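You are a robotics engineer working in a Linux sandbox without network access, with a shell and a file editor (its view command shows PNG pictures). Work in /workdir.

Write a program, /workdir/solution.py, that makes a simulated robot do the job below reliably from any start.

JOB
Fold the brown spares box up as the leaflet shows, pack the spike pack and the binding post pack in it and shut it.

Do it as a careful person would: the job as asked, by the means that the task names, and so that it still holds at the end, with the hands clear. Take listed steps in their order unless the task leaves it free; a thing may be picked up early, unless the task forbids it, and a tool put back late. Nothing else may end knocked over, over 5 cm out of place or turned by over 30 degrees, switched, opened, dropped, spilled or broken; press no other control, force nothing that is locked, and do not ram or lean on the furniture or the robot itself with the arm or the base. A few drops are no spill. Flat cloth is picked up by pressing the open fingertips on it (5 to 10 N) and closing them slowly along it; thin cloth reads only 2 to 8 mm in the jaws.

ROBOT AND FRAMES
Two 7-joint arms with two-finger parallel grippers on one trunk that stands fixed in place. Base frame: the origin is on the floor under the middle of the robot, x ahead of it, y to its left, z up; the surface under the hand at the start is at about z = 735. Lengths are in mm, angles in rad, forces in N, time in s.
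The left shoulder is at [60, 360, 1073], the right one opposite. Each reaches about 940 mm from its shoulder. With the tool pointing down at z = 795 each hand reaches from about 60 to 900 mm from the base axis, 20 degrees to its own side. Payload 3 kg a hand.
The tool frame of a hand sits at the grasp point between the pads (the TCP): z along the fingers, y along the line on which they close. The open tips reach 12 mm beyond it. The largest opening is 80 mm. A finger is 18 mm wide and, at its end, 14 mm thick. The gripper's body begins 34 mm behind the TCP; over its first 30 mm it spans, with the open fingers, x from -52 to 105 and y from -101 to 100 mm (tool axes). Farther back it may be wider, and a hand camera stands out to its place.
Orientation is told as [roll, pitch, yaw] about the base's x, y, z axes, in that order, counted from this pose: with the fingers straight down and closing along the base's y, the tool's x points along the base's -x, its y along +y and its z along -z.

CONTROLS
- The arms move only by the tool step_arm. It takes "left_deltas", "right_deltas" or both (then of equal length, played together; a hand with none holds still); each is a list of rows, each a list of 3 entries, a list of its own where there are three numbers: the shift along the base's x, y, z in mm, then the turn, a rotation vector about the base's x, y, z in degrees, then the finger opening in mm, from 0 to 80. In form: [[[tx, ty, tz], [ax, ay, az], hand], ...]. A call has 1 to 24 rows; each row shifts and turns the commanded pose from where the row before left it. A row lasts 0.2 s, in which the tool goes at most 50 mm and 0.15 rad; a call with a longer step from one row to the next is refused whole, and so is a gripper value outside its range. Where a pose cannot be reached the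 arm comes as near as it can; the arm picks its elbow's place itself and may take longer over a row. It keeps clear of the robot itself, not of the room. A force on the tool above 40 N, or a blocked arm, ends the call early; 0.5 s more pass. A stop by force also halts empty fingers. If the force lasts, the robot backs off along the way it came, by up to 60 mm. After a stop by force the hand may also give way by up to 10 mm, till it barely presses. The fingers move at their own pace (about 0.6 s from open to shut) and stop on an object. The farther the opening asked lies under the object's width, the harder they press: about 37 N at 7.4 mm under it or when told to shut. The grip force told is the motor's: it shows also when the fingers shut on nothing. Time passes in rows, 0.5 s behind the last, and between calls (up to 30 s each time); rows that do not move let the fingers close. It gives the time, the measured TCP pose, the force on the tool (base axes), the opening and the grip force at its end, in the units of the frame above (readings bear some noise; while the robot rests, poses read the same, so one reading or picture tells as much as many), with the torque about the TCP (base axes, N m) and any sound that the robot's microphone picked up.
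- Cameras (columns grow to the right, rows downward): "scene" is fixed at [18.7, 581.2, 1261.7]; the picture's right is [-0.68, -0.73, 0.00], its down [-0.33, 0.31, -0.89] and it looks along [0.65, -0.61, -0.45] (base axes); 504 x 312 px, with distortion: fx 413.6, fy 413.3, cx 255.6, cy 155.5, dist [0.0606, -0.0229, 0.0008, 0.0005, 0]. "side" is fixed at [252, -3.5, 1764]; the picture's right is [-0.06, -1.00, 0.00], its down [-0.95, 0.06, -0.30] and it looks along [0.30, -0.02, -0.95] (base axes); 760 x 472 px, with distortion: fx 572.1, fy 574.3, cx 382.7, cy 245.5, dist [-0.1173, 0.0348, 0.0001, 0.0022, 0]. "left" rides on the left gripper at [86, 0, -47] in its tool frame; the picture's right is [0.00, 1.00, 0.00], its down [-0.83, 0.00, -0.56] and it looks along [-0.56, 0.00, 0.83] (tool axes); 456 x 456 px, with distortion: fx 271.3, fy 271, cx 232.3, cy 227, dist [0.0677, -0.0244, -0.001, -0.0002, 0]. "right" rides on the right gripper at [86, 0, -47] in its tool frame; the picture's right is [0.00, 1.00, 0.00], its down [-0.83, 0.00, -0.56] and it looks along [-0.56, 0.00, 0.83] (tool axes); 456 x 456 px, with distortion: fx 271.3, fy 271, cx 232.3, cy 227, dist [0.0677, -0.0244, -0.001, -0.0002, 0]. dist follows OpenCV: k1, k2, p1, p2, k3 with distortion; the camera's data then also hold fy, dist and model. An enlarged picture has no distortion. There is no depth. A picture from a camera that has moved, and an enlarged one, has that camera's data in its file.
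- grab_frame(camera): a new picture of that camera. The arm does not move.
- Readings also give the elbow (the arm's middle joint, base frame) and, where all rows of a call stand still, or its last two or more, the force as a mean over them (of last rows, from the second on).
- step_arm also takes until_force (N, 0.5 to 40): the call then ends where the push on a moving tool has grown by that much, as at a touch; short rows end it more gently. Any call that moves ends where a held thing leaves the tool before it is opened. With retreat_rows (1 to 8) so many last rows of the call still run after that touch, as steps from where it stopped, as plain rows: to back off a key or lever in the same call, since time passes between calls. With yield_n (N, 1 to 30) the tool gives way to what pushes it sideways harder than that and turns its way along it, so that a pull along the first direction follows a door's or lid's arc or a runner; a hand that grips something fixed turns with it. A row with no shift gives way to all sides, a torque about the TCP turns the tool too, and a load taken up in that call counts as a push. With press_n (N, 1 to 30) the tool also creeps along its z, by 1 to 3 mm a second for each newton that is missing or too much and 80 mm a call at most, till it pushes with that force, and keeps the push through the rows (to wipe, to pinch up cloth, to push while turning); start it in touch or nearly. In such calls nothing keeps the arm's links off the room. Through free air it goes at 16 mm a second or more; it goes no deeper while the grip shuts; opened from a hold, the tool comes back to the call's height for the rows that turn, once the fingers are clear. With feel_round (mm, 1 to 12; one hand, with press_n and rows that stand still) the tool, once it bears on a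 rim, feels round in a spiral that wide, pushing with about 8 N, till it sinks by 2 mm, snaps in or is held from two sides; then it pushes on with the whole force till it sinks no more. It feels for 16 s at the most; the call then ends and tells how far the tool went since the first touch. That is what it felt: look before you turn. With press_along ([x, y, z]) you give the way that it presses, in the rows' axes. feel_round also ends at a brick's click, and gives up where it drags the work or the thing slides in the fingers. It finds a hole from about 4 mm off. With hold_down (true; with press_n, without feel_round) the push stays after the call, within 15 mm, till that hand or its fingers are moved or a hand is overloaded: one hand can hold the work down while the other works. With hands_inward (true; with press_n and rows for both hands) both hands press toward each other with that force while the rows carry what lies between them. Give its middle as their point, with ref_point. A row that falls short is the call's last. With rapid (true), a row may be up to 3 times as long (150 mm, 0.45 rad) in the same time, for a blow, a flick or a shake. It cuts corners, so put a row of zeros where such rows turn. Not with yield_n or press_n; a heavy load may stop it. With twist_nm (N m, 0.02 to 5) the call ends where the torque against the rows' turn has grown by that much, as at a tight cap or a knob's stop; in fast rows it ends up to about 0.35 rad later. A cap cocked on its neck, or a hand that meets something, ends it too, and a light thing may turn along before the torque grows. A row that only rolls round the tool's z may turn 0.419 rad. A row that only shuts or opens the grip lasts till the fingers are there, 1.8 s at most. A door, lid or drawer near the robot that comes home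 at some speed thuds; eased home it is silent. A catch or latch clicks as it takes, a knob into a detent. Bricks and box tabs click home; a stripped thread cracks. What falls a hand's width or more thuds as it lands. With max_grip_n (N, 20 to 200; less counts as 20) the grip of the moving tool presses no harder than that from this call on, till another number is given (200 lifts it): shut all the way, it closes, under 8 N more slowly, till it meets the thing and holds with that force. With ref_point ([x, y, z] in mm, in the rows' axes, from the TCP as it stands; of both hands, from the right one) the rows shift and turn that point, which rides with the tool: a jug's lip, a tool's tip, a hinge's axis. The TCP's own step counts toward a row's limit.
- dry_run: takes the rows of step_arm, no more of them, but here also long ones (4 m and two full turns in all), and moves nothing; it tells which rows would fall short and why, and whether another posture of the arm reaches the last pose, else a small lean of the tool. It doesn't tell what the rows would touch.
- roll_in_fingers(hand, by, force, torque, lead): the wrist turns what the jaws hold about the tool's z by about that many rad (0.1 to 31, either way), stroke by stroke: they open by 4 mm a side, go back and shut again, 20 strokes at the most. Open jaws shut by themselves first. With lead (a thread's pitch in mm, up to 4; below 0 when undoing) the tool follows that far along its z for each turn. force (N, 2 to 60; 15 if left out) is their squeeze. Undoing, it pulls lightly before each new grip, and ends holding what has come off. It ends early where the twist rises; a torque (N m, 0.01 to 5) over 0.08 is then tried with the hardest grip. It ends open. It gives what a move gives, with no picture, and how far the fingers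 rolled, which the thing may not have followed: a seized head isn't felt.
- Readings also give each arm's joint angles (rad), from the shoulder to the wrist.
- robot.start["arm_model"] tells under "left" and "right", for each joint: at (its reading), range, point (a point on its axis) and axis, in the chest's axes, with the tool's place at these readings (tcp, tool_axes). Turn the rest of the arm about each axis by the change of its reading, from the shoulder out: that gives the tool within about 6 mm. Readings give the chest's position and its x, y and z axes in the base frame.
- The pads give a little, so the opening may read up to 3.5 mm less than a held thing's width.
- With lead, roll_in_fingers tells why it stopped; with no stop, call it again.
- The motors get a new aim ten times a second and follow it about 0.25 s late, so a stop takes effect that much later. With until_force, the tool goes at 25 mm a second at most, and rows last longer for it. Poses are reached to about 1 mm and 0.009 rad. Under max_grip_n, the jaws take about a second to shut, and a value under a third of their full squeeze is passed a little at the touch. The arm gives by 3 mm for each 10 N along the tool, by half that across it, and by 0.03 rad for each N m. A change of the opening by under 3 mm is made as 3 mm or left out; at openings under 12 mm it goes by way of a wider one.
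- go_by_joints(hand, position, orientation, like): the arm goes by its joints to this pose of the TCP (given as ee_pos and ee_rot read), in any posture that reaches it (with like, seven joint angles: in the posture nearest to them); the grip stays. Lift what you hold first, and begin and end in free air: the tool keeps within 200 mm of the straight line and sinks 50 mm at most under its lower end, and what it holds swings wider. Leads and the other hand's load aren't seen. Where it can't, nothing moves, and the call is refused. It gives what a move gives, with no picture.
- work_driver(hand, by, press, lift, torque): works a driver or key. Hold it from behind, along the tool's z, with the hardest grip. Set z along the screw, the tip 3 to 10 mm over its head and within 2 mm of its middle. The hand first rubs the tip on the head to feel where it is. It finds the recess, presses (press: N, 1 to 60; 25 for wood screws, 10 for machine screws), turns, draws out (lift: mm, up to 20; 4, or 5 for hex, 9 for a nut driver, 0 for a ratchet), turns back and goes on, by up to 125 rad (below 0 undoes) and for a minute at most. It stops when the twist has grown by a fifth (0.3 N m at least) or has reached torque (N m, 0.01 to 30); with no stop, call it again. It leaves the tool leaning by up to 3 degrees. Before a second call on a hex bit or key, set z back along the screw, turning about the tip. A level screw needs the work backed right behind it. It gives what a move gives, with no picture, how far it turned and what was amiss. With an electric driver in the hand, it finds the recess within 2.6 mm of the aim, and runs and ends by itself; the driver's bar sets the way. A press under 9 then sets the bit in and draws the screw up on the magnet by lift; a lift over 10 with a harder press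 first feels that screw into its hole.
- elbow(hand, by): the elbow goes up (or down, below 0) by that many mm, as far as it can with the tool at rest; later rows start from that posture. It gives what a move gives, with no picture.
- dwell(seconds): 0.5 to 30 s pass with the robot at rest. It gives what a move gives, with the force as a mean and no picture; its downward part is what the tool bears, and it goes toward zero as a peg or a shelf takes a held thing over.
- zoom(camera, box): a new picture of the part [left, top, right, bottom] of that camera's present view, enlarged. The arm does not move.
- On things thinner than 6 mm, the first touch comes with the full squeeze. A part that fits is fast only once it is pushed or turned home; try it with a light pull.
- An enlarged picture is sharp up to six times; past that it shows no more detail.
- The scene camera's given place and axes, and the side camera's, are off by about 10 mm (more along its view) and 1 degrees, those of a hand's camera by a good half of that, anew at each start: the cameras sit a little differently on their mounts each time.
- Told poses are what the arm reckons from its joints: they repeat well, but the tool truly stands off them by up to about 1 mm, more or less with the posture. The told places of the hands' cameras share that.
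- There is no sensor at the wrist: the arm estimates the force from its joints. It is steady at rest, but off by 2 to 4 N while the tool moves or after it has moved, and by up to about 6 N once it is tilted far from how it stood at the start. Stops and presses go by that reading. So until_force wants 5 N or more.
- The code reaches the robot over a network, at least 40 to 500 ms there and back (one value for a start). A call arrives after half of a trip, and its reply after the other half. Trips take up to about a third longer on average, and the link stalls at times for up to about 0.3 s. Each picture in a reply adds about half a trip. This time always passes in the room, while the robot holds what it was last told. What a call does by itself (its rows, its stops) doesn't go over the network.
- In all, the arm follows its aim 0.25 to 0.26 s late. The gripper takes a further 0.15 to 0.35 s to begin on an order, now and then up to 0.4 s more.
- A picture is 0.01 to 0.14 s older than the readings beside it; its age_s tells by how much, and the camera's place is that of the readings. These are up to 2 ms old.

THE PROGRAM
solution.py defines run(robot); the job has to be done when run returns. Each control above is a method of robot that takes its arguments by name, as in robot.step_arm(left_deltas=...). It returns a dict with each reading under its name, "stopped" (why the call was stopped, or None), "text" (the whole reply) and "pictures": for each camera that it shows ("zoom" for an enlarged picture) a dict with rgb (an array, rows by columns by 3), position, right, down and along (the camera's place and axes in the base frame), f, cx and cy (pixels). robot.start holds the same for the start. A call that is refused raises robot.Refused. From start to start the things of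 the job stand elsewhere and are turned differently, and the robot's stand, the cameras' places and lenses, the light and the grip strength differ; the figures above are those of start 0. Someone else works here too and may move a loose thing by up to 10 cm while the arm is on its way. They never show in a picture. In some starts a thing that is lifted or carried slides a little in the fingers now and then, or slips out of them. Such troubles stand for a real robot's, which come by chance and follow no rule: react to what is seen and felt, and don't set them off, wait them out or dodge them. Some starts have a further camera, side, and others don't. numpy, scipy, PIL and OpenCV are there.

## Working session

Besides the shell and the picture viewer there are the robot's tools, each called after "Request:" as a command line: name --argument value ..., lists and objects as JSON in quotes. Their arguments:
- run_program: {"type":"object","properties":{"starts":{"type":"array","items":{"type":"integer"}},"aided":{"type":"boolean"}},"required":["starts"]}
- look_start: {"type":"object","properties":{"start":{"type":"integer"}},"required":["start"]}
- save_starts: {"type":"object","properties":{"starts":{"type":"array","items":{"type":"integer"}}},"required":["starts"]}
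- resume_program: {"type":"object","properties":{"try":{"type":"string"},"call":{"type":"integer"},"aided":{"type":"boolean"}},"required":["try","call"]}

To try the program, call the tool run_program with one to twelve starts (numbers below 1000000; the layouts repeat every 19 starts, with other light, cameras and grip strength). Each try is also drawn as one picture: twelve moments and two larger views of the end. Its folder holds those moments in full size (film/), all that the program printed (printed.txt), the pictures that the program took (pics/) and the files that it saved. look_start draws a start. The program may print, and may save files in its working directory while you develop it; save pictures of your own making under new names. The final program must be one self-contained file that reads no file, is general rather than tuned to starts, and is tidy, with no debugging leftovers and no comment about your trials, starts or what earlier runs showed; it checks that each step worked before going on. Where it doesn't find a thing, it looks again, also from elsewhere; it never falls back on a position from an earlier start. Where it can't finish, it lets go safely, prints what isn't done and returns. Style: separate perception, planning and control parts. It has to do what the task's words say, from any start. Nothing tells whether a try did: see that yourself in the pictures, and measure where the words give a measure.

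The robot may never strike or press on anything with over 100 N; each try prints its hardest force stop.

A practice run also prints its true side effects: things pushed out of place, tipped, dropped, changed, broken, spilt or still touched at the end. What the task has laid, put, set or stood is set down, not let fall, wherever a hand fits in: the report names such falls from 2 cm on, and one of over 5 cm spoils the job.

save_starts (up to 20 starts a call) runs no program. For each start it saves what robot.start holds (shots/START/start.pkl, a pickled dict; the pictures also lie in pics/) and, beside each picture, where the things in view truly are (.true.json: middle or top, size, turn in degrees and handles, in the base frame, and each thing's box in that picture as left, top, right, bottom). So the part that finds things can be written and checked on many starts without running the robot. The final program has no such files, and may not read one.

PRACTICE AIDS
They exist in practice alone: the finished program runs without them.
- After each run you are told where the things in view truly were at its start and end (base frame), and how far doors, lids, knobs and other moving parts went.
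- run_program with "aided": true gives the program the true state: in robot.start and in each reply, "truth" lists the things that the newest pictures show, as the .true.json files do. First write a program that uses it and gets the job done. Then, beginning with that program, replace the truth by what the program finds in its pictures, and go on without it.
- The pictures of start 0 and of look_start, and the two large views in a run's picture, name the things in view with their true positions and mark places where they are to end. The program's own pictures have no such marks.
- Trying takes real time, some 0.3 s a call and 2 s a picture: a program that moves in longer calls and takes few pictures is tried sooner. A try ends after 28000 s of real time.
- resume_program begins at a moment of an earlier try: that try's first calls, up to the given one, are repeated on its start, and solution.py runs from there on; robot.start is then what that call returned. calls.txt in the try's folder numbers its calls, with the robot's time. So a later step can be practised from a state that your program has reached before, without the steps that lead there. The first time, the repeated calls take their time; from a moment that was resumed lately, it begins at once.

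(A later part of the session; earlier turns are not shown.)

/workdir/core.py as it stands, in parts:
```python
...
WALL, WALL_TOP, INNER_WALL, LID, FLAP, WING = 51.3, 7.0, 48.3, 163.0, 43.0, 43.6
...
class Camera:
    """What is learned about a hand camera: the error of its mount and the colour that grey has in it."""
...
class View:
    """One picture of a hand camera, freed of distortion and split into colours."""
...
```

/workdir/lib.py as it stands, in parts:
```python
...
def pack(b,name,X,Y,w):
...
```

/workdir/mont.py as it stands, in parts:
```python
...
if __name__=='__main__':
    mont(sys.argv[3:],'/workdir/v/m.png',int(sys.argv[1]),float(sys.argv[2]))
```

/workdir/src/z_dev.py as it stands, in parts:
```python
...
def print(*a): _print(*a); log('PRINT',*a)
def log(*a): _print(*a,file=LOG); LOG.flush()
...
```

```bash
cd /workdir; grep -v '^    \[' runs/064_start0/log.txt | cut -c1-210 | head -120
```

```text
==== 0 find the blank call 0
    pack 2 bindi [527. 225. -32.] miss 2.1 OK ([526.0, 225.0, 746.0], -35.0)
    pack 5 bindi [555. 203.  36.] miss 32.6 no ([526.0, 225.0, 746.0], -35.0)
    pack 2 spike [754. 238. -40.] miss 2.9 OK ([758.0, 241.0, 746.0], -59.0)
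    pack 5 spike [765. 259.  24.] miss 17.5 no ([758.0, 241.0, 746.0], -59.0)
    pack 9 spike [758. 243. -77.] miss 4.1 no ([758.0, 241.0, 746.0], -59.0)
    pack 12 spike [758. 242. -79.] miss 3.1 OK ([758.0, 241.0, 746.0], -59.0)
  [12] end of step at 650 -80 -3.4 err 0.2 1.5 -0.0 q 0.49 0.95 
  edge 422.0 mounts [array([ 3.7, -2.3,  0.5, -0.1, -0.1,  0.1]), array([ -6.1,  -0. , -11.3,   0.2,  -0.1,  -0.6])] tray Place(x=592.0, y=-80.0, yaw=0.0) lid Place(x=592.0, y=-56.0, yaw=0.0)
==== 1 lay the blank square call 12
  [15] LOOK lr at 650 -80 -3.4 err 0.2 1.6 0.0 q 0.94 
  [26] LOOK lr at 589 -80 1.4 err 0.3 1.6 0.0 q 0.97 
    pack 26 spike [759. 243. -86.] miss 4.8 no ([758.0, 241.0, 746.0], -59.0)
  [26] end of step at 589 -80 1.4 err 0.3 1.6 0.0 q  
==== 2 fold the sides up call 26
  [28] LOOK l at 589 -80 1.4 err 0.0 1.2 0.0 q 0.95 
  [32] LOOK r at 589 -80 1.4 err 0.0 2.0 -0.0 q 0.96 
    !! stopped in row 4 (right hand): the force on the tool passed its limit at 40 N (the readings are from after the stop); the commanded pose is now the measured one
PRINT folding the far side: stopped in row 4 (right hand): the force on the tool passed its limit at 40 N (the readings are from after the stop); the commanded pose is now the measured one
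  [44] LOOK lr at 584 -80 0.5 err 0.2 1.2 -0.0 q 0.97 FS-0/0 FF0/0 FB0/0
  [46] LOOK l at 584 -80 0.5 err 0.1 1.0 -0.0 q 0.94 FS0/0 FF0/0 FB0/0
  [51] LOOK r at 585 -80 0.5 err 0.2 1.2 -0.2 q 0.96 FS-0/0 FF0/0 FB0/0
  [60] LOOK r at 581 -79 -0.4 err 0.2 1.6 -0.0 q 0.94 FS13/13 FF-0/0 FB0/0
  [70] LOOK r at 581 -80 -0.5 err 0.4 1.6 -0.0 q 0.95 FS91/90 FF-18/-19 FB-18/-19
  [72] LOOK r at 581 -80 -0.4 err 0.3 1.4 0.1 q 0.89 FS91/90 FF-18/-19 FB-18/-19
    !! stopped in row 3 (right hand): the force on the tool passed its limit at 40 N (the readings are from after the stop); the commanded pose is now the measured one
PRINT folding the near side: stopped in row 3 (right hand): the force on the tool passed its limit at 40 N (the readings are from after the stop); the commanded pose is now the measured one
  [87] LOOK lr at 585 -79 0.7 err 0.3 1.2 -0.1 q 0.96 FS90/90 NS12/13 FF-19/-19 NF0/0 FB-18/-19 NB1/0
  [89] LOOK l at 585 -79 0.8 err 0.2 1.5 0.0 q 0.94 FS90/90 NS13/13 FF-19/-19 NF0/0 FB-19/-19 NB-0/0
  [94] LOOK r at 585 -79 0.8 err 0.3 1.4 0.0 q 0.90 FS90/90 NS13/13 FF-19/-19 NF-0/0 FB-19/-19 NB-0/0
  [104] LOOK r at 588 -79 1.4 err 0.5 1.0 0.0 q 0.89 FS91/90 NS94/94 FF-19/-19 NF-33/-34 FB-18/-19 NB-33/-34
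  [104] end of step at 588 -79 1.4 err 0.5 1.0 0.0 q  FS91/90 NS94/94 FF-19/-19 NF-33/-34 FB-18/-19 NB-33/-34
==== 3 fold the ears in call 104
  [106] LOOK r at 588 -78 1.4 err -0.1 1.9 0.1 q 0.93 FS91/90 NS94/94 FF-18/-19 NF-33/-34 FB-19/-19 NB-33/-34
  [117] LOOK r at 588 -79 1.3 err 0.2 1.2 0.0 q 0.89 FS87/87 NS94/94 FF-19/-19 NF-32/-34 FB86/87 NB-33/-34
  [119] LOOK r at 588 -78 1.4 err 0.1 2.2 0.1 q 0.96 FS87/87 NS95/94 FF-19/-19 NF-33/-34 FB86/87 NB-34/-34
  [130] LOOK r at 589 -77 1.3 err 0.6 1.3 0.0 q 0.89 FS88/87 NS86/86 FF-19/-19 NF-33/-34 FB86/87 NB86/87
  [132] LOOK r at 588 -77 1.4 err 0.1 1.5 0.1 q 0.90 FS87/87 NS85/86 FF-19/-19 NF-32/-34 FB86/87 NB86/87
  [138] LOOK l at 588 -77 1.2 err -0.3 1.8 -0.2 q 0.95 FS87/87 NS85/86 FF-19/-19 NF-32/-34 FB86/87 NB86/87
  [149] LOOK l at 589 -77 1.4 err -0.1 1.3 -0.0 q 0.95 FS87/86 NS86/86 FF86/85 NF-34/-34 FB86/87 NB86/87
  [151] LOOK l at 588 -78 1.4 err -0.5 1.0 0.0 q 0.90 FS87/86 NS86/86 FF86/85 NF-34/-34 FB86/87 NB86/87
  [162] LOOK l at 589 -77 1.4 err 0.2 1.5 0.1 q 0.95 FS87/86 NS88/87 FF86/85 NF86/85 FB86/87 NB86/87
  [162] end of step at 589 -77 1.4 err 0.2 1.5 0.1 q  FS87/86 NS88/87 FF86/85 NF86/85 FB86/87 NB86/87
==== 4 roll the front wall over and lock its tabs call 162
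  [166] LOOK r at 589 -77 1.4 err 0.9 1.4 -0.0 q 0.97 FS88/86 NS87/87 FF85/85 NF87/85 FB86/87 NB86/87
  [173] LOOK l at 589 -77 1.3 err -0.8 1.3 -0.0 q 0.87 FS88/86 NS92/90 FF85/85 NF87/85 FB86/87 NB86/87
  [189] LOOK l at 594 -80 -0.2 err 1.1 1.0 -0.0 q 1.00 FS89/86 NS92/89 FF85/85 NF87/87 FB86/87 NB86/87 FW51/51 WT31/32 IW6/6
    !! heard: click, click
  [212] end of step at 594 -80 -0.2 err 1.2 -0.0 -0.3 q  FS89/90 NS92/89 FF85/90 NF87/90 FB86/87 NB86/87
==== 5 crease the flap call 212
  [217] LOOK r at 593 -79 0.1 err 0.4 1.4 0.0 q 1.00 FS90/90 NS90/89 FF85/90 NF87/90 FB86/87 NB86/87
  [220] LOOK r at 592 -62 -0.4 err 0.4 1.8 -0.0 q 1.00 FS91/90 NS90/89 FF85/90 NF87/90 FB85/87 NB86/87
  [222] LOOK r at 589 -62 -0.2 err -1.7 0.7 0.3 q 0.92 FS91/90 NS90/89 FF85/90 NF87/90 FB85/87 NB86/87
  [231] LOOK r at 590 -58 -0.4 err -1.6 0.8 0.3 q 0.93 FS91/90 NS90/89 FF85/90 NF87/90 FB85/87 NB86/87 FL12/12
  [240] LOOK r at 591 -55 -0.5 err -0.6 2.6 0.1 q 0.99 FS91/90 NS90/89 FF85/90 NF87/90 FB85/87 NB86/87 FL55/56
  [240] end of step at 591 -55 -0.5 err -0.6 2.6 0.1 q  FS91/90 NS90/89 FF85/90 NF87/90 FB85/87 NB86/87 FL55/56
==== 6 crease the wings call 240
  [245] LOOK l at 591 -57 -0.6 err 0.0 1.1 -0.0 q 0.95 FS92/90 NS92/89 FF85/90 NF87/90 FB86/87 NB86/87 FL58/56
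  [251] LOOK r at 593 -57 -0.8 err 1.5 1.2 -0.2 q 0.94 FS92/90 NS92/89 FF85/90 NF87/90 FB86/87 NB86/87 FL54/56
  [260] LOOK r at 594 -57 -0.6 err 2.1 0.6 -0.4 q 0.86 FS92/90 NS92/89 FF85/90 NF87/90 FB86/87 NB86/87 FL55/56 NWG12/11
  [269] LOOK r at 591 -56 0.6 err -0.2 2.0 0.2 q 1.00 FS92/90 NS92/89 FF85/90 NF87/90 FB86/87 NB86/87 FL55/56 NWG94/94
  [272] LOOK r at 590 -56 0.8 err -1.7 1.8 0.4 q 0.96 FS92/90 NS92/89 FF85/90 NF87/90 FB86/87 NB86/87 FL54/56 NWG94/94
  [281] LOOK r at 590 -57 0.4 err -1.7 0.9 0.4 q 0.94 FS92/90 NS92/89 FF85/90 NF87/90 FB86/87 NB86/87 FL54/56 FWG3/0 NWG94/94
  [284] LOOK r at 591 -57 0.1 err -0.2 1.5 0.2 q 1.00 FS92/90 NS92/89 FF85/90 NF87/90 FB86/87 NB86/87 FL54/56 FWG-1/0 NWG94/94
  [287] LOOK r at 589 -57 0.5 err -2.2 1.1 0.5 q 0.96 FS92/90 NS92/89 FF85/90 NF87/90 FB86/87 NB86/87 FL54/56 FWG2/0 NWG94/94
  [296] LOOK r at 590 -57 0.0 err -1.5 1.0 0.3 q 0.91 FS92/90 NS92/89 FF85/90 NF87/90 FB86/87 NB86/87 FL54/56 FWG2/0 NWG94/94
  [299] LOOK r at 591 -57 -0.2 err -0.2 1.6 0.1 q 1.00 FS92/90 NS92/89 FF85/90 NF87/90 FB86/87 NB86/87 FL54/56 FWG-0/0 NWG94/94
  [302] LOOK r at 589 -57 0.1 err -1.9 0.9 0.4 q 0.96 FS92/90 NS92/89 FF85/90 NF87/90 FB86/87 NB86/87 FL54/56 FWG2/0 NWG94/94
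  [311] LOOK r at 590 -57 -0.3 err -1.5 0.8 0.4 q 0.91 FS92/90 NS92/89 FF85/90 NF87/90 FB86/87 NB86/87 FL54/56 FWG2/0 NWG94/94
  [314] LOOK r at 591 -56 -0.5 err -0.0 1.8 0.1 q 0.99 FS92/90 NS92/89 FF85/90 NF87/90 FB86/87 NB86/87 FL54/56 FWG0/0 NWG94/94
  [317] LOOK r at 590 -58 -0.2 err -1.4 0.6 0.4 q 0.96 FS92/90 NS92/89 FF85/90 NF87/90 FB86/87 NB86/87 FL54/56 FWG2/0 NWG94/94
  [326] LOOK r at 590 -58 -0.7 err -1.7 0.3 0.4 q 0.99 FS92/90 NS92/89 FF85/90 NF87/90 FB86/87 NB86/87 FL55/56 FWG13/10 NWG94/94
  [335] LOOK r at 592 -58 -1.0 err 0.2 0.8 -0.1 q 1.00 FS92/90 NS92/89 FF85/90 NF87/90 FB86/87 NB86/87 FL55/56 FWG98/98 NWG94/94
  [335] end of step at 592 -58 -1.0 err 0.2 0.8 -0.1 q  FS92/90 NS92/89 FF85/90 NF87/90 FB86/87 NB86/87 FL55/56 FWG98/98 NWG94/94
==== 7 raise the back wall call 335
  [340] LOOK l at 591 -57 -0.9 err -0.4 1.0 0.1 q 1.00 FS90/90 NS89/89 FF85/90 NF87/90 FB86/87 NB86/87 FL59/56 FWG98/98 NWG92/94
  [356] LOOK l at 593 -57 -0.7 err 0.5 0.9 0.4 q 0.94 FS91/90 NS89/89 FF84/90 NF87/90 FB86/87 NB86/87 BW22/18 LID9/10 FL90/53 FWG102/98 NWG93/94
  [356] end of step at 593 -57 -0.7 err 0.5 0.9 0.4 q  FS91/90 NS89/89 FF84/90 NF87/90 FB86/87 NB86/87 BW22/18 LID9/10 FL90/53 FWG102/98 NWG93/94
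==== 8 pack the two packs call 356
    pack 358 bindi [527. 225. -34.] miss 1.6 OK ([526.0, 225.0, 746.0], -35.0)
    pack 360 bindi [526. 225. -35.] miss 2.0 OK ([526.0, 225.0, 746.0], -35.0)
  [371] LOOK l at 592 -57 -1.0 err -0.1 1.0 -0.1 q 0.99 FS90/90 NS89/89 FF85/90 NF87/90 FB86/87 NB86/87 BW19/18 LID9/10 FL90/53 FWG99/98 NWG94/94
    pack 371 bindi [621. -72. -75.] miss 20.8 no ([624.0, -37.0, 749.0], -90.0)
    pack 374 spike [753. 238. -41.] miss 2.8 OK ([758.0, 241.0, 746.0], -59.0)
    pack 376 spike [756. 240. -52.] miss 3.0 OK ([758.0, 241.0, 746.0], -59.0)
    pack 378 bindi [632. -33. -74.] miss 8.2 no ([624.0, -37.0, 749.0], -90.0)
    pack 378 spike [752. 234. -27.] miss 4.6 no ([758.0, 241.0, 746.0], -59.0)
    pack 380 spike [755. 241. -44.] miss 2.4 OK ([758.0, 241.0, 746.0], -59.0)
    pack 382 bindi [631. -39. -34.] miss 5.3 no ([624.0, -37.0, 749.0], -90.0)
    pack 382 spike [788. 214.  14.] miss 9.2 no ([758.0, 241.0, 746.0], -59.0)
    pack 384 spike [757. 241. -56.] miss 5.8 no ([758.0, 241.0, 746.0], -59.0)
PRINT packing the binding post pack: the binding post pack was not found
  [386] LOOK l at 592 -57 -1.1 err -0.2 0.9 -0.1 q 0.96 FS89/90 NS90/89 FF85/90 NF87/90 FB86/87 NB87/87 BW18/18 LID10/10 FL90/53 FWG98/98 NWG94/94
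    pack 386 bindi [620. -72. -76.] miss 18.7 no ([624.0, -37.0, 749.0], -90.0)
    pack 389 spike [752. 238. -35.] miss 2.8 OK ([758.0, 241.0, 746.0], -59.0)
    pack 391 spike [757. 240. -52.] miss 3.1 OK ([758.0, 241.0, 746.0], -59.0)
    pack 393 spike [752. 234. -26.] miss 4.5 no ([758.0, 241.0, 746.0], -59.0)
    pack 395 spike [754. 240. -44.] miss 2.2 OK ([758.0, 241.0, 746.0], -59.0)
    pack 397 spike [787. 217.  14.] miss 9.4 no ([758.0, 241.0, 746.0], -59.0)
    pack 399 spike [758. 241. -56.] miss 5.7 no ([758.0, 241.0, 746.0], -59.0)
PRINT packing the binding post pack: the binding post pack was not found
  [401] LOOK l at 592 -57 -1.0 err 0.0 0.5 -0.0 q 0.96 FS89/90 NS89/89 FF85/90 NF87/90 FB86/87 NB87/87 BW19/18 LID9/10 FL90/53 FWG98/98 NWG94/94
    pack 401 bindi [622. -76. -75.] miss 20.5 no ([624.0, -37.0, 749.0], -90.0)
    pack 404 spike [752. 238. -38.] miss 2.7 OK ([758.0, 241.0, 746.0], -59.0)
    pack 406 spike [756. 240. -52.] miss 3.0 OK ([758.0, 241.0, 746.0], -59.0)
    pack 408 bindi [650.  -4. -17.] miss 20.4 no ([624.0, -37.0, 749.0], -90.0)
    pack 408 spike [759. 241. -60.] miss 4.5 no ([758.0, 241.0, 746.0], -59.0)
    pack 410 spike [753. 241. -43.] miss 2.4 OK ([758.0, 241.0, 746.0], -59.0)
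    pack 412 bindi [627. -42. -31.] miss 6.8 no ([624.0, -37.0, 749.0], -90.0)
    pack 412 spike [790. 214.  14.] miss 9.6 no ([758.0, 241.0, 746.0], -59.0)
    pack 414 spike [758. 241. -56.] miss 4.3 no ([758.0, 241.0, 746.0], -59.0)
PRINT packing the binding post pack: the binding post pack was not found
  [416] LOOK l at 592 -57 -1.1 err 0.1 0.9 -0.1 q 0.96 FS90/90 NS89/89 FF85/90 NF87/90 FB87/87 NB87/87 BW19/18 LID10/10 FL90/53 FWG98/98 NWG94/94
    pack 416 bindi [620. -82. -75.] miss 21.8 no ([624.0, -37.0, 749.0], -90.0)
PRINT FAILED in 8 pack the two packs: packing the binding post pack: no success in 4 tries
```

```bash
cd /workdir && cat > sh.py <<'EOF'
import sys,re,glob
# python3 sh.py run from to [nolook]
d=glob.glob(f'/workdir/runs/{sys.argv[1]}')[0]; a,b=int(sys.argv[2]),int(sys.argv[3]); keep=sys.argv[4].split(',') if len(sys.argv)>4 else None
n=0
for ln in open(d+'/log.txt'):
    m=re.match(r'\s*\[(\d+)\]',ln)
    if m: n=int(m.group(1))
    if a<=n<=b:
        ln=ln.strip()
        if keep is not None: ln=re.sub(r' (FS|NS|FF|NF|FB|NB|FW|WT|IW|BW|LID|FL|FWG|NWG)[=~]?-?\d+(/-?\d+)?',lambda m:m.group(0) if m.group(1) in keep else '',ln)
        print(ln.replace('the force on the tool passed its limit at','').replace('(the readings are from after the stop); the commanded pose is now the measured one','')[:170])
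EOF
python3 sh.py 064_start0 29 82 FS,NS,FF,NF; echo; python3 sh.py 064_start0 272 281 FWG;  python3 sh.py 064_start0 317 326 FWG
```

```text
[29] 33s L(-0,165,11.5) F1,-0,0 w70 g0 |  | box 589 -81 1.4
[30] 35s L(-0,165,3.4) F-4,2,21 w70 g0 |  | box 589 -81 1.4
[31] 37s R(117,22,100.0) F-2,0,-2 w65 g0 |  | box 589 -81 1.4
[32] LOOK r at 589 -80 1.4 err 0.0 2.0 -0.0 q 0.96
[33] 39s R(117,22,10.0) F1,-0,2 w62 g0 |  | box 589 -81 1.4
[34] 40s R(112,22,2.7) F2,-0,6 w62 g0 |  | box 589 -81 1.4
[35] 42s R(112,22,2.4) F1,-1,22 w62 g0 |  | box 589 -81 1.4
[36] 43s R(116,22,2.8) F-2,-0,5 w68 g0 |  | box 584 -81 0.6
!! stopped in row 4 (right hand):  40 N 
PRINT folding the far side: stopped in row 4 (right hand):  40 N 
[37] 45s L(2,164,3.7) F1,0,3 w80 g0 |  | box 584 -81 0.6
[38] 46s L(1,165,89.1) F1,1,0 w80 g0 |  | box 584 -81 0.6
[39] 47s L(1,165,110.3) F3,-0,-1 w80 g0 |  | box 584 -81 0.6
[40] 48s R(116,22,108.9) F-0,0,-0 w56 g0 |  | box 584 -81 0.6
[41] 49s R(116,22,110.4) F-0,-1,0 w56 g0 |  | box 584 -81 0.6
[42] 51s L(4,141,170.4) F1,1,-1 w80 g0 R(9,-223,189.8) F-2,-1,0 w80 g0 |  | box 584 -81 0.5
[44] LOOK lr at 584 -80 0.5 err 0.2 1.2 -0.0 q 0.97 FS-0/0 FF0/0
[45] 53s L(-0,164,103.3) F2,-2,0 w70 g0 |  | box 584 -81 0.5
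[46] LOOK l at 584 -80 0.5 err 0.1 1.0 -0.0 q 0.94 FS0/0 FF0/0
[47] 54s L(0,164,11.3) F1,-1,0 w70 g0 |  | box 584 -81 0.5
[48] 56s L(-1,165,3.5) F-0,-0,17 w70 g0 |  | box 584 -81 0.6
[49] 58s L(-1,165,3.4) F-2,0,22 w70 g0 |  | box 584 -81 0.6
[50] 60s R(116,21,100.8) F1,0,-1 w66 g0 |  | box 584 -81 0.7
[51] LOOK r at 585 -80 0.5 err 0.2 1.2 -0.2 q 0.96 FS-0/0 FF0/0
[52] 62s R(118,21,9.6) F-2,1,-0 w63 g0 |  | box 584 -81 0.7
[53] 63s R(111,20,2.3) F3,1,3 w62 g0 |  | box 584 -81 0.7
[54] 65s R(111,21,2.2) F4,1,19 w62 g0 |  | box 584 -81 0.7
[55] 66s R(112,21,2.6) F13,1,17 w60 g13 |  | box 583 -81 0.2
[56] 70s R(107,21,20.7) F15,-1,14 w53 g8 | FS=38 | box 581 -81 -0.4
[57] 72s R(112,22,11.3) F-1,-1,1 w53 g0 | FS=13 | box 581 -81 -0.4
[58] 73s R(112,22,13.7) F-2,-1,-0 w76 g0 | FS=13 | box 581 -81 -0.4
[59] 75s R(120,23,69.4) F1,1,-0 w65 g0 | FS=13 | box 581 -81 -0.4
[60] LOOK r at 581 -79 -0.4 err 0.2 1.6 -0.0 q 0.94 FS13/13 FF-0/0
[61] 76s R(111,21,20.5) F-2,2,1 w80 g0 | FS=13 | box 581 -81 -0.3
[62] 82s R(72,22,42.6) F3,1,-0 w80 g0 | FS=67 | box 580 -81 -0.6
[63] 83s R(61,22,46.4) F1,2,-2 w80 g0 | FS=80 | box 580 -81 -0.6
[64] 86s R(24,22,31.9) F1,-1,4 w80 g0 | FS=135 | box 580 -81 -0.6
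[65] 89s R(19,22,25.0) F-0,-5,22 w80 g0 | FS=144 FF=-15 | box 580 -81 -0.6
[66] 98s L(0,165,3.4) F-1,1,21 w70 g2 R(16,22,20.8) F-3,-5,15 w80 g0 | FS=153 FF=-44 | box 581 -81 -0.4
[67] 102s R(93,21,79.0) F-2,0,0 w80 g0 | FS=90 FF=-19 | box 581 -81 -0.4
[68] 103s R(93,21,110.0) F-2,-0,-0 w80 g0 | FS=90 FF=-19 | box 581 -81 -0.4
[69] 106s R(1,-222,190.3) F-1,-1,0 w80 g0 | FS=90 FF=-19 | box 581 -81 -0.5
[70] LOOK r at 581 -80 -0.5 err 0.4 1.6 -0.0 q 0.95 FS91/90 FF-18/-19
[71] 109s R(-117,21,100.5) F-1,0,1 w65 g0 | FS=90 FF=-19 | box 581 -81 -0.5
[72] LOOK r at 581 -80 -0.4 err 0.3 1.4 0.1 q 0.89 FS91/90 FF-18/-19
[73] 111s R(-116,21,8.7) F-2,0,1 w62 g0 | FS=90 FF=-19 | box 581 -81 -0.5
[74] 112s R(-111,21,2.5) F-1,0,3 w62 g1 | FS=90 FF=-19 | box 581 -81 -0.4
[75] 114s R(-112,21,2.3) F1,1,23 w62 g0 | FS=90 FF=-19 | box 581 -81 -0.4
[76] 116s R(-113,21,2.0) F-12,2,24 w58 g9 | FS=90 FF=-19 | box 581 -81 -0.4
[77] 120s R(-108,21,20.0) F-15,1,22 w53 g10 | FS=90 NS=36 FF=-19 | box 584 -81 0.3
[78] 121s R(-110,22,18.8) F-0,-0,3 w58 g0 | FS=90 NS=13 FF=-19 | box 585 -81 0.8
!! stopped in row 3 (right hand):  40 N 
PRINT folding the near side: stopped in row 3 (right hand):  40 N 
[79] 123s L(0,165,3.7) F0,-1,4 w80 g0 | FS=90 NS=13 FF=-19 | box 585 -81 0.8
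[80] 124s L(0,165,89.5) F1,1,-0 w80 g0 | FS=90 NS=13 FF=-19 | box 585 -81 0.8
[81] 125s L(0,165,109.6) F1,0,-0 w80 g0 | FS=90 NS=13 FF=-19 | box 585 -81 0.8
[82] 127s R(-111,22,109.8) F-1,1,2 w54 g0 | FS=90 NS=13 FF=-19 | box 585 -81 0.7

[272] LOOK r at 590 -56 0.8 err -1.7 1.8 0.4 q 0.96
[273] 518s R(107,-241,9.3) F-1,0,2 w57 g0 | | box 592 -58 0.4
[274] 520s R(102,-240,3.1) F0,1,4 w57 g0 | | box 592 -58 0.4
[275] 521s R(102,-239,2.6) F2,2,22 w57 g0 | | box 592 -58 0.4
[276] 522s R(102,-240,2.6) F10,3,20 w55 g16 | | box 592 -58 0.4
[277] 526s R(95,-239,14.3) F4,-1,15 w45 g0 | | box 591 -58 -0.0
[278] 528s R(102,-239,9.1) F-1,1,-1 w50 g0 | | box 591 -58 -0.0
[279] 529s R(102,-239,10.9) F-2,-0,0 w71 g0 | | box 591 -58 -0.0
[280] 530s R(111,-240,70.1) F-2,-0,-2 w58 g0 | | box 591 -58 -0.0
[281] LOOK r at 590 -57 0.4 err -1.7 0.9 0.4 q 0.94 FWG3/0
[317] LOOK r at 590 -58 -0.2 err -1.4 0.6 0.4 q 0.96 FWG2/0
[318] 575s R(108,-242,8.8) F-0,-0,-2 w57 g0 | | box 591 -58 -0.6
[319] 577s R(102,-241,3.2) F2,1,2 w57 g0 | | box 591 -58 -0.6
[320] 578s R(102,-241,2.7) F0,1,20 w57 g0 | | box 591 -58 -0.6
[321] 580s R(102,-241,2.7) F14,2,19 w55 g15 | | box 591 -58 -0.6
[322] 583s R(99,-241,16.0) F16,1,14 w51 g10 | FWG=33 | box 592 -58 -1.0
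[323] 584s R(101,-241,8.9) F-1,2,2 w50 g0 | FWG=10 | box 592 -58 -1.0
[324] 586s R(102,-241,10.6) F-1,1,2 w72 g0 | FWG=10 | box 592 -58 -1.0
[325] 587s R(110,-241,70.5) F-1,1,-1 w58 g0 | FWG=10 | box 592 -58 -1.0
[326] LOOK r at 590 -58 -0.7 err -1.7 0.3 0.4 q 0.99 FWG13/10
```

```bash
cd /workdir && python3 sh.py 064_start0 189 222 FW,WT,IW; for s in 6 1 4; do n=$(grep -n 'did not close' runs/064_start$s/log.txt | head -1 | cut -d: -f1); echo "-- $s"; m=$(head -$n runs/064_start$s/log.txt | grep -o '^ *\[[0-9]*\]' | tail -1 | tr -dc 0-9); python3 sh.py 064_start$s $((m-12)) $m FW,WT,IW; grep LOOK runs/064_start$s/log.txt | awk -F'[][]' -v m=$m '$2<m' | tail -1 | cut -c1-70; done
```

```text
[189] LOOK l at 594 -80 -0.2 err 1.1 1.0 -0.0 q 1.00 FW51/51 WT31/32 IW6/6
[190] 363s L(25,188,71.7) F1,-2,0 w50 g0 | FW=51 WT=32 IW=6 | box 592 -81 -0.2
[191] 368s L(26,86,60.7) F2,3,4 w50 g0 | FW=91 WT=69 IW=14 | box 592 -81 -0.1
[192] 369s L(26,84,53.8) F1,2,6 w50 g0 | FW=91 WT=80 IW=14 | box 592 -81 -0.1
[193] 371s L(25,73,46.8) F2,1,4 w33 g3 | FW=89 WT=94 IW=14 | box 592 -81 -0.1
[194] 373s L(26,73,40.9) F0,-0,8 w32 g0 | FW=90 WT=98 IW=20 | box 592 -81 -0.1
[195] 374s L(26,72,37.8) F1,-0,8 w38 g0 | FW=90 WT=98 IW=21 | box 592 -81 -0.1
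[196] 375s L(26,70,28.7) F2,-2,6 w38 g0 | FW=90 WT=98 IW=32 | box 592 -81 -0.1
[197] 377s L(26,71,20.2) F1,-3,5 w35 g0 | FW=90 WT=98 IW=44 | box 592 -81 0.1
[198] 379s L(26,74,15.1) F0,-4,2 w30 g2 | FW=90 WT=97 IW=55 | box 592 -81 0.2
[199] 380s L(27,76,14.2) F-1,-2,1 w24 g9 | FW=89 WT=96 IW=63 | box 591 -79 0.7
[200] 381s L(26,78,14.7) F-1,-4,1 w21 g19 | FW=89 WT=90 IW=73 | box 592 -79 0.6
[201] 383s L(26,80,15.1) F-1,-4,2 w18 g21 | FW=89 WT=81 IW=86 | box 592 -78 0.8
[202] 385s L(26,80,15.1) F-1,-4,1 w18 g19 | FW=89 WT=79 IW=88 | box 592 -78 0.8
[203] 387s L(26,81,15.6) F2,2,1 w14 g20 | FW=89 WT=73 IW=99 | box 592 -80 0.1
[204] 388s L(26,82,15.7) F1,-1,1 w12 g21 | FW=90 WT=70 IW=106 | box 592 -81 0.2
[205] 390s L(26,82,16.0) F0,-4,3 w11 g20 | FW=90 WT=70 IW=106 | box 592 -80 0.4
[206] 392s L(27,84,15.8) F1,-1,4 w9 g16 | FW=90 WT=71 IW=109 | box 592 -80 0.4
[207] 393s L(26,84,15.4) F2,0,4 w9 g20 | FW=90 WT=74 IW=106 | box 592 -80 0.2
[208] 395s L(26,84,15.3) F-2,1,12 w9 g20 | FW=90 WT=74 IW=106 | box 592 -80 0.2
[209] 396s L(26,84,15.2) F-5,3,19 w9 g21 | FW=90 WT=75 IW=105 | box 592 -80 0.2
[210] 398s L(26,84,14.8) F-7,5,22 w9 g20 | FW=90 WT=79 IW=101 | box 592 -80 0.1
[211] 400s L(27,84,14.3) F-7,5,27 w9 g20 | FW=90 WT=79 IW=101 | box 592 -80 0.1
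!! heard: click, click
[212] 401s L(27,84,11.4) F-6,6,28 w9 g20 | FW=90 WT=79 IW=101 | box 592 -80 0.1
[212] end of step at 594 -80 -0.2 err 1.2 -0.0 -0.3 q 
==== 5 crease the flap call 212
[213] 404s R(-92,-40,27.0) F1,-1,0 w27 g0 | FW=90 WT=80 IW=101 | box 592 -80 0.1
[214] 405s R(-94,-41,90.6) F-1,-1,-0 w27 g0 | FW=90 WT=80 IW=101 | box 592 -80 0.0
[215] 406s R(-94,-41,110.5) F-1,-0,-0 w27 g0 | FW=90 WT=80 IW=101 | box 592 -80 0.0
[216] 408s R(1,-224,190.0) F-1,1,0 w80 g0 | FW=90 WT=80 IW=101 | box 592 -81 0.1
[217] LOOK r at 593 -79 0.1 err 0.4 1.4 0.0 q 1.00
[218] 410s L(28,84,10.3) F1,-9,23 w9 g21 | FW=90 WT=80 IW=100 | box 591 -64 -0.4
[219] 411s R(2,-218,190.2) F-1,1,-0 w80 g0 | FW=90 WT=80 IW=100 | box 591 -63 -0.4
[220] LOOK r at 592 -62 -0.4 err 0.4 1.8 -0.0 q 1.00
[221] 414s R(2,-320,99.7) F0,1,0 w57 g0 | FW=90 WT=81 IW=100 | box 591 -63 -0.5
[222] LOOK r at 589 -62 -0.2 err -1.7 0.7 0.3 q 0.92
-- 6
[179] 353s L(28,71,37.7) F1,0,6 w37 g0 | FW=90 WT=98 IW=20 | box 587 -136 -0.1
[180] 354s L(27,70,28.4) F1,-1,6 w37 g1 | FW=90 WT=98 IW=32 | box 587 -136 -0.1
[181] 356s L(27,71,20.2) F0,-2,6 w35 g0 | FW=90 WT=98 IW=44 | box 587 -136 -0.1
[182] 357s L(28,74,16.5) F-1,-1,6 w29 g1 | FW=90 WT=98 IW=53 | box 587 -136 0.1
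[183] 358s L(28,77,15.4) F-1,-2,4 w24 g8 | FW=90 WT=97 IW=62 | box 586 -136 0.3
[184] 360s L(28,78,15.7) F-1,-3,4 w23 g18 | FW=89 WT=95 IW=65 | box 586 -135 0.7
[185] 361s L(28,77,15.6) F-2,-7,3 w23 g18 | FW=89 WT=94 IW=66 | box 586 -134 0.7
[186] 363s L(28,77,15.6) F-2,-6,4 w22 g18 | FW=89 WT=94 IW=67 | box 586 -134 0.8
[187] 364s L(28,78,16.0) F-3,1,5 w19 g16 | FW=89 WT=87 IW=77 | box 587 -134 0.6
[188] 366s L(28,80,16.3) F-0,-4,4 w17 g19 | FW=89 WT=80 IW=88 | box 587 -134 0.6
[189] 368s L(28,80,16.4) F-0,-5,5 w16 g19 | FW=89 WT=79 IW=89 | box 587 -134 0.6
[190] 369s L(28,80,16.9) F-3,-4,8 w17 g19 | FW=89 WT=78 IW=90 | box 587 -134 0.6
[191] 371s L(28,80,17.3) F-3,-3,7 w17 g18 | FW=90 WT=74 IW=94 | box 587 -134 0.6
PRINT locking the front wall: the inner wall did not close up to the front wall
  [173] LOOK l at 590 -136 -0.3 err 2.1 0.8 -0.0 q 1.00 FS88/86 NS92/9
-- 1
[199] 446s L(26,71,37.2) F-2,1,6 w37 g0 | FW=90 WT=98 IW=21 | box 631 -97 2.2
[200] 448s L(25,70,28.8) F0,-0,6 w37 g0 | FW=90 WT=98 IW=31 | box 631 -97 2.2
[201] 450s L(25,71,20.5) F-0,-1,4 w35 g1 | FW=90 WT=98 IW=43 | box 631 -96 2.3
[202] 451s L(25,73,16.9) F-1,-1,4 w30 g1 | FW=90 WT=98 IW=51 | box 631 -96 2.4
[203] 453s L(26,76,15.5) F-3,1,3 w24 g8 | FW=90 WT=97 IW=60 | box 631 -95 2.6
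[204] 455s L(25,77,15.6) F-4,-0,3 w23 g18 | FW=89 WT=96 IW=64 | box 631 -95 2.6
[205] 456s L(26,77,15.6) F-4,-4,2 w22 g18 | FW=89 WT=95 IW=66 | box 631 -94 3.0
[206] 458s L(26,77,15.6) F-4,-4,2 w22 g17 | FW=89 WT=94 IW=67 | box 631 -94 3.0
[207] 460s L(26,78,16.1) F-2,3,4 w20 g17 | FW=89 WT=87 IW=77 | box 631 -95 2.8
[208] 462s L(26,80,16.4) F-4,2,3 w17 g18 | FW=89 WT=80 IW=87 | box 631 -95 2.6
[209] 464s L(26,80,16.5) F-3,-3,4 w17 g17 | FW=89 WT=80 IW=87 | box 631 -95 2.8
[210] 466s L(25,80,17.3) F-4,-2,7 w17 g18 | FW=89 WT=79 IW=88 | box 631 -95 2.8
[211] 467s L(26,80,17.7) F-3,-1,7 w17 g18 | FW=90 WT=75 IW=93 | box 631 -95 2.8
PRINT locking the front wall: the inner wall did not close up to the front wall
  [193] LOOK l at 632 -96 1.9 err 0.2 0.5 -0.0 q 0.99 FS87/86 NS91/90 
-- 4
[197] 382s L(26,71,37.1) F1,1,4 w37 g0 | FW=90 WT=98 IW=20 | box 500 -272 -3.1
[198] 384s L(26,70,29.9) F1,2,7 w38 g1 | FW=90 WT=98 IW=29 | box 500 -272 -3.0
[199] 385s L(26,71,20.2) F1,-1,3 w35 g1 | FW=90 WT=98 IW=43 | box 500 -272 -3.0
[200] 387s L(26,73,17.2) F1,-1,4 w30 g0 | FW=90 WT=98 IW=51 | box 500 -272 -3.0
[201] 388s L(26,77,15.2) F0,0,4 w24 g12 | FW=90 WT=97 IW=62 | box 500 -272 -2.9
[202] 389s L(26,78,15.6) F-1,-3,3 w22 g18 | FW=89 WT=94 IW=67 | box 500 -271 -2.8
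[203] 391s L(26,79,15.7) F-1,-4,1 w21 g19 | FW=89 WT=90 IW=72 | box 500 -270 -2.4
[204] 393s L(26,79,15.9) F-2,-1,2 w20 g20 | FW=89 WT=86 IW=79 | box 500 -270 -2.7
[205] 395s L(26,81,16.2) F0,3,2 w17 g19 | FW=89 WT=80 IW=87 | box 500 -272 -3.0
[206] 396s L(26,82,16.8) F0,0,3 w14 g17 | FW=89 WT=74 IW=98 | box 500 -272 -3.0
[207] 398s L(26,82,16.7) F-0,-4,4 w14 g20 | FW=89 WT=74 IW=98 | box 500 -272 -3.0
[208] 399s L(26,82,17.1) F-0,-1,4 w14 g20 | FW=90 WT=72 IW=100 | box 500 -272 -3.0
[209] 401s L(26,82,17.2) F-2,-0,6 w14 g20 | FW=90 WT=70 IW=103 | box 500 -272 -3.0
PRINT locking the front wall: the inner wall did not close up to the front wall
  [191] LOOK l at 501 -272 -3.6 err 1.0 0.2 -0.3 q 1.00 FS89/86 NS92/9
```

```bash
cd /workdir && cat > off.py <<'EOF'
# offline access to a run's views
import pickle,glob,json,numpy as np,cv2
from PIL import Image
import core
from core import *
def load(run):
    d=glob.glob(f'/workdir/runs/{run}')[0]; return d,{m['n']:m for m in pickle.load(open(d+'/meta.pkl','rb'))}
def picfile(d,M,n):
    k=sorted(M).index(n); fs=sorted(f for f in glob.glob(d+'/pics/*_left.png')+glob.glob(d+'/pics/*_right.png') if not f.split('/')[-1].startswith('000'))
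    fs.sort(key=lambda f:int(f.split('/')[-1].split('_')[0])); fs=fs[len(fs)-len(M):]
    return fs[k]
def getview(d,M,n):
    m=M[n]; f=picfile(d,M,n); pic=json.load(open(f[:-3]+'json')); pic['rgb']=np.array(Image.open(f).convert('RGB'))
    c=Camera(); last=[x for x in M.values() if x['hand']==m['hand']][-1]; c.mount=last['mount']; c.cast=m['cast']
    v=View(c,pic,list(m['solids'])); v.rgb=pic['rgb']; return v
def save(ims,cols,f='/workdir/v/m.png'):
    while len(ims)%cols: ims.append(ims[0]*0)
    Image.fromarray(np.vstack([np.hstack(ims[i:i+cols]) for i in range(0,len(ims),cols)])).save(f)
EOF
python3 - <<'EOF'
from off import *
d,M=load('064_start0'); print(picfile(d,M,371)); print(open(picfile(d,M,371)[:-3]+'json').read()[:300])
ims=[];ms=[]
for n in (371,360,376):
    v=getview(d,M,n); ims.append(v.rgb); m=np.zeros_like(v.rgb); m[...,0]=v.pack['binding post pack']*255; m[...,2]=v.pack['spike pack']*255; m[...,1]=v.card*60+v.pack['spike pack']*150; ms.append(m)
save(ims+ms,3)
EOF
```

```text
/workdir/runs/064_start0/pics/419_left.png
{"position": [594.7, 69.2, 944.1], "right": [0.9999, -0.0128, 0.0033], "down": [-0.0125, -0.8285, 0.56], "along": [-0.0045, -0.56, -0.8286], "f": 271.3, "cx": 232.3, "cy": 227.0, "fy": 271.0, "dist": [0.0677, -0.0244, -0.001, -0.0002, 0], "model": "radial", "age_s": 0.032}
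```

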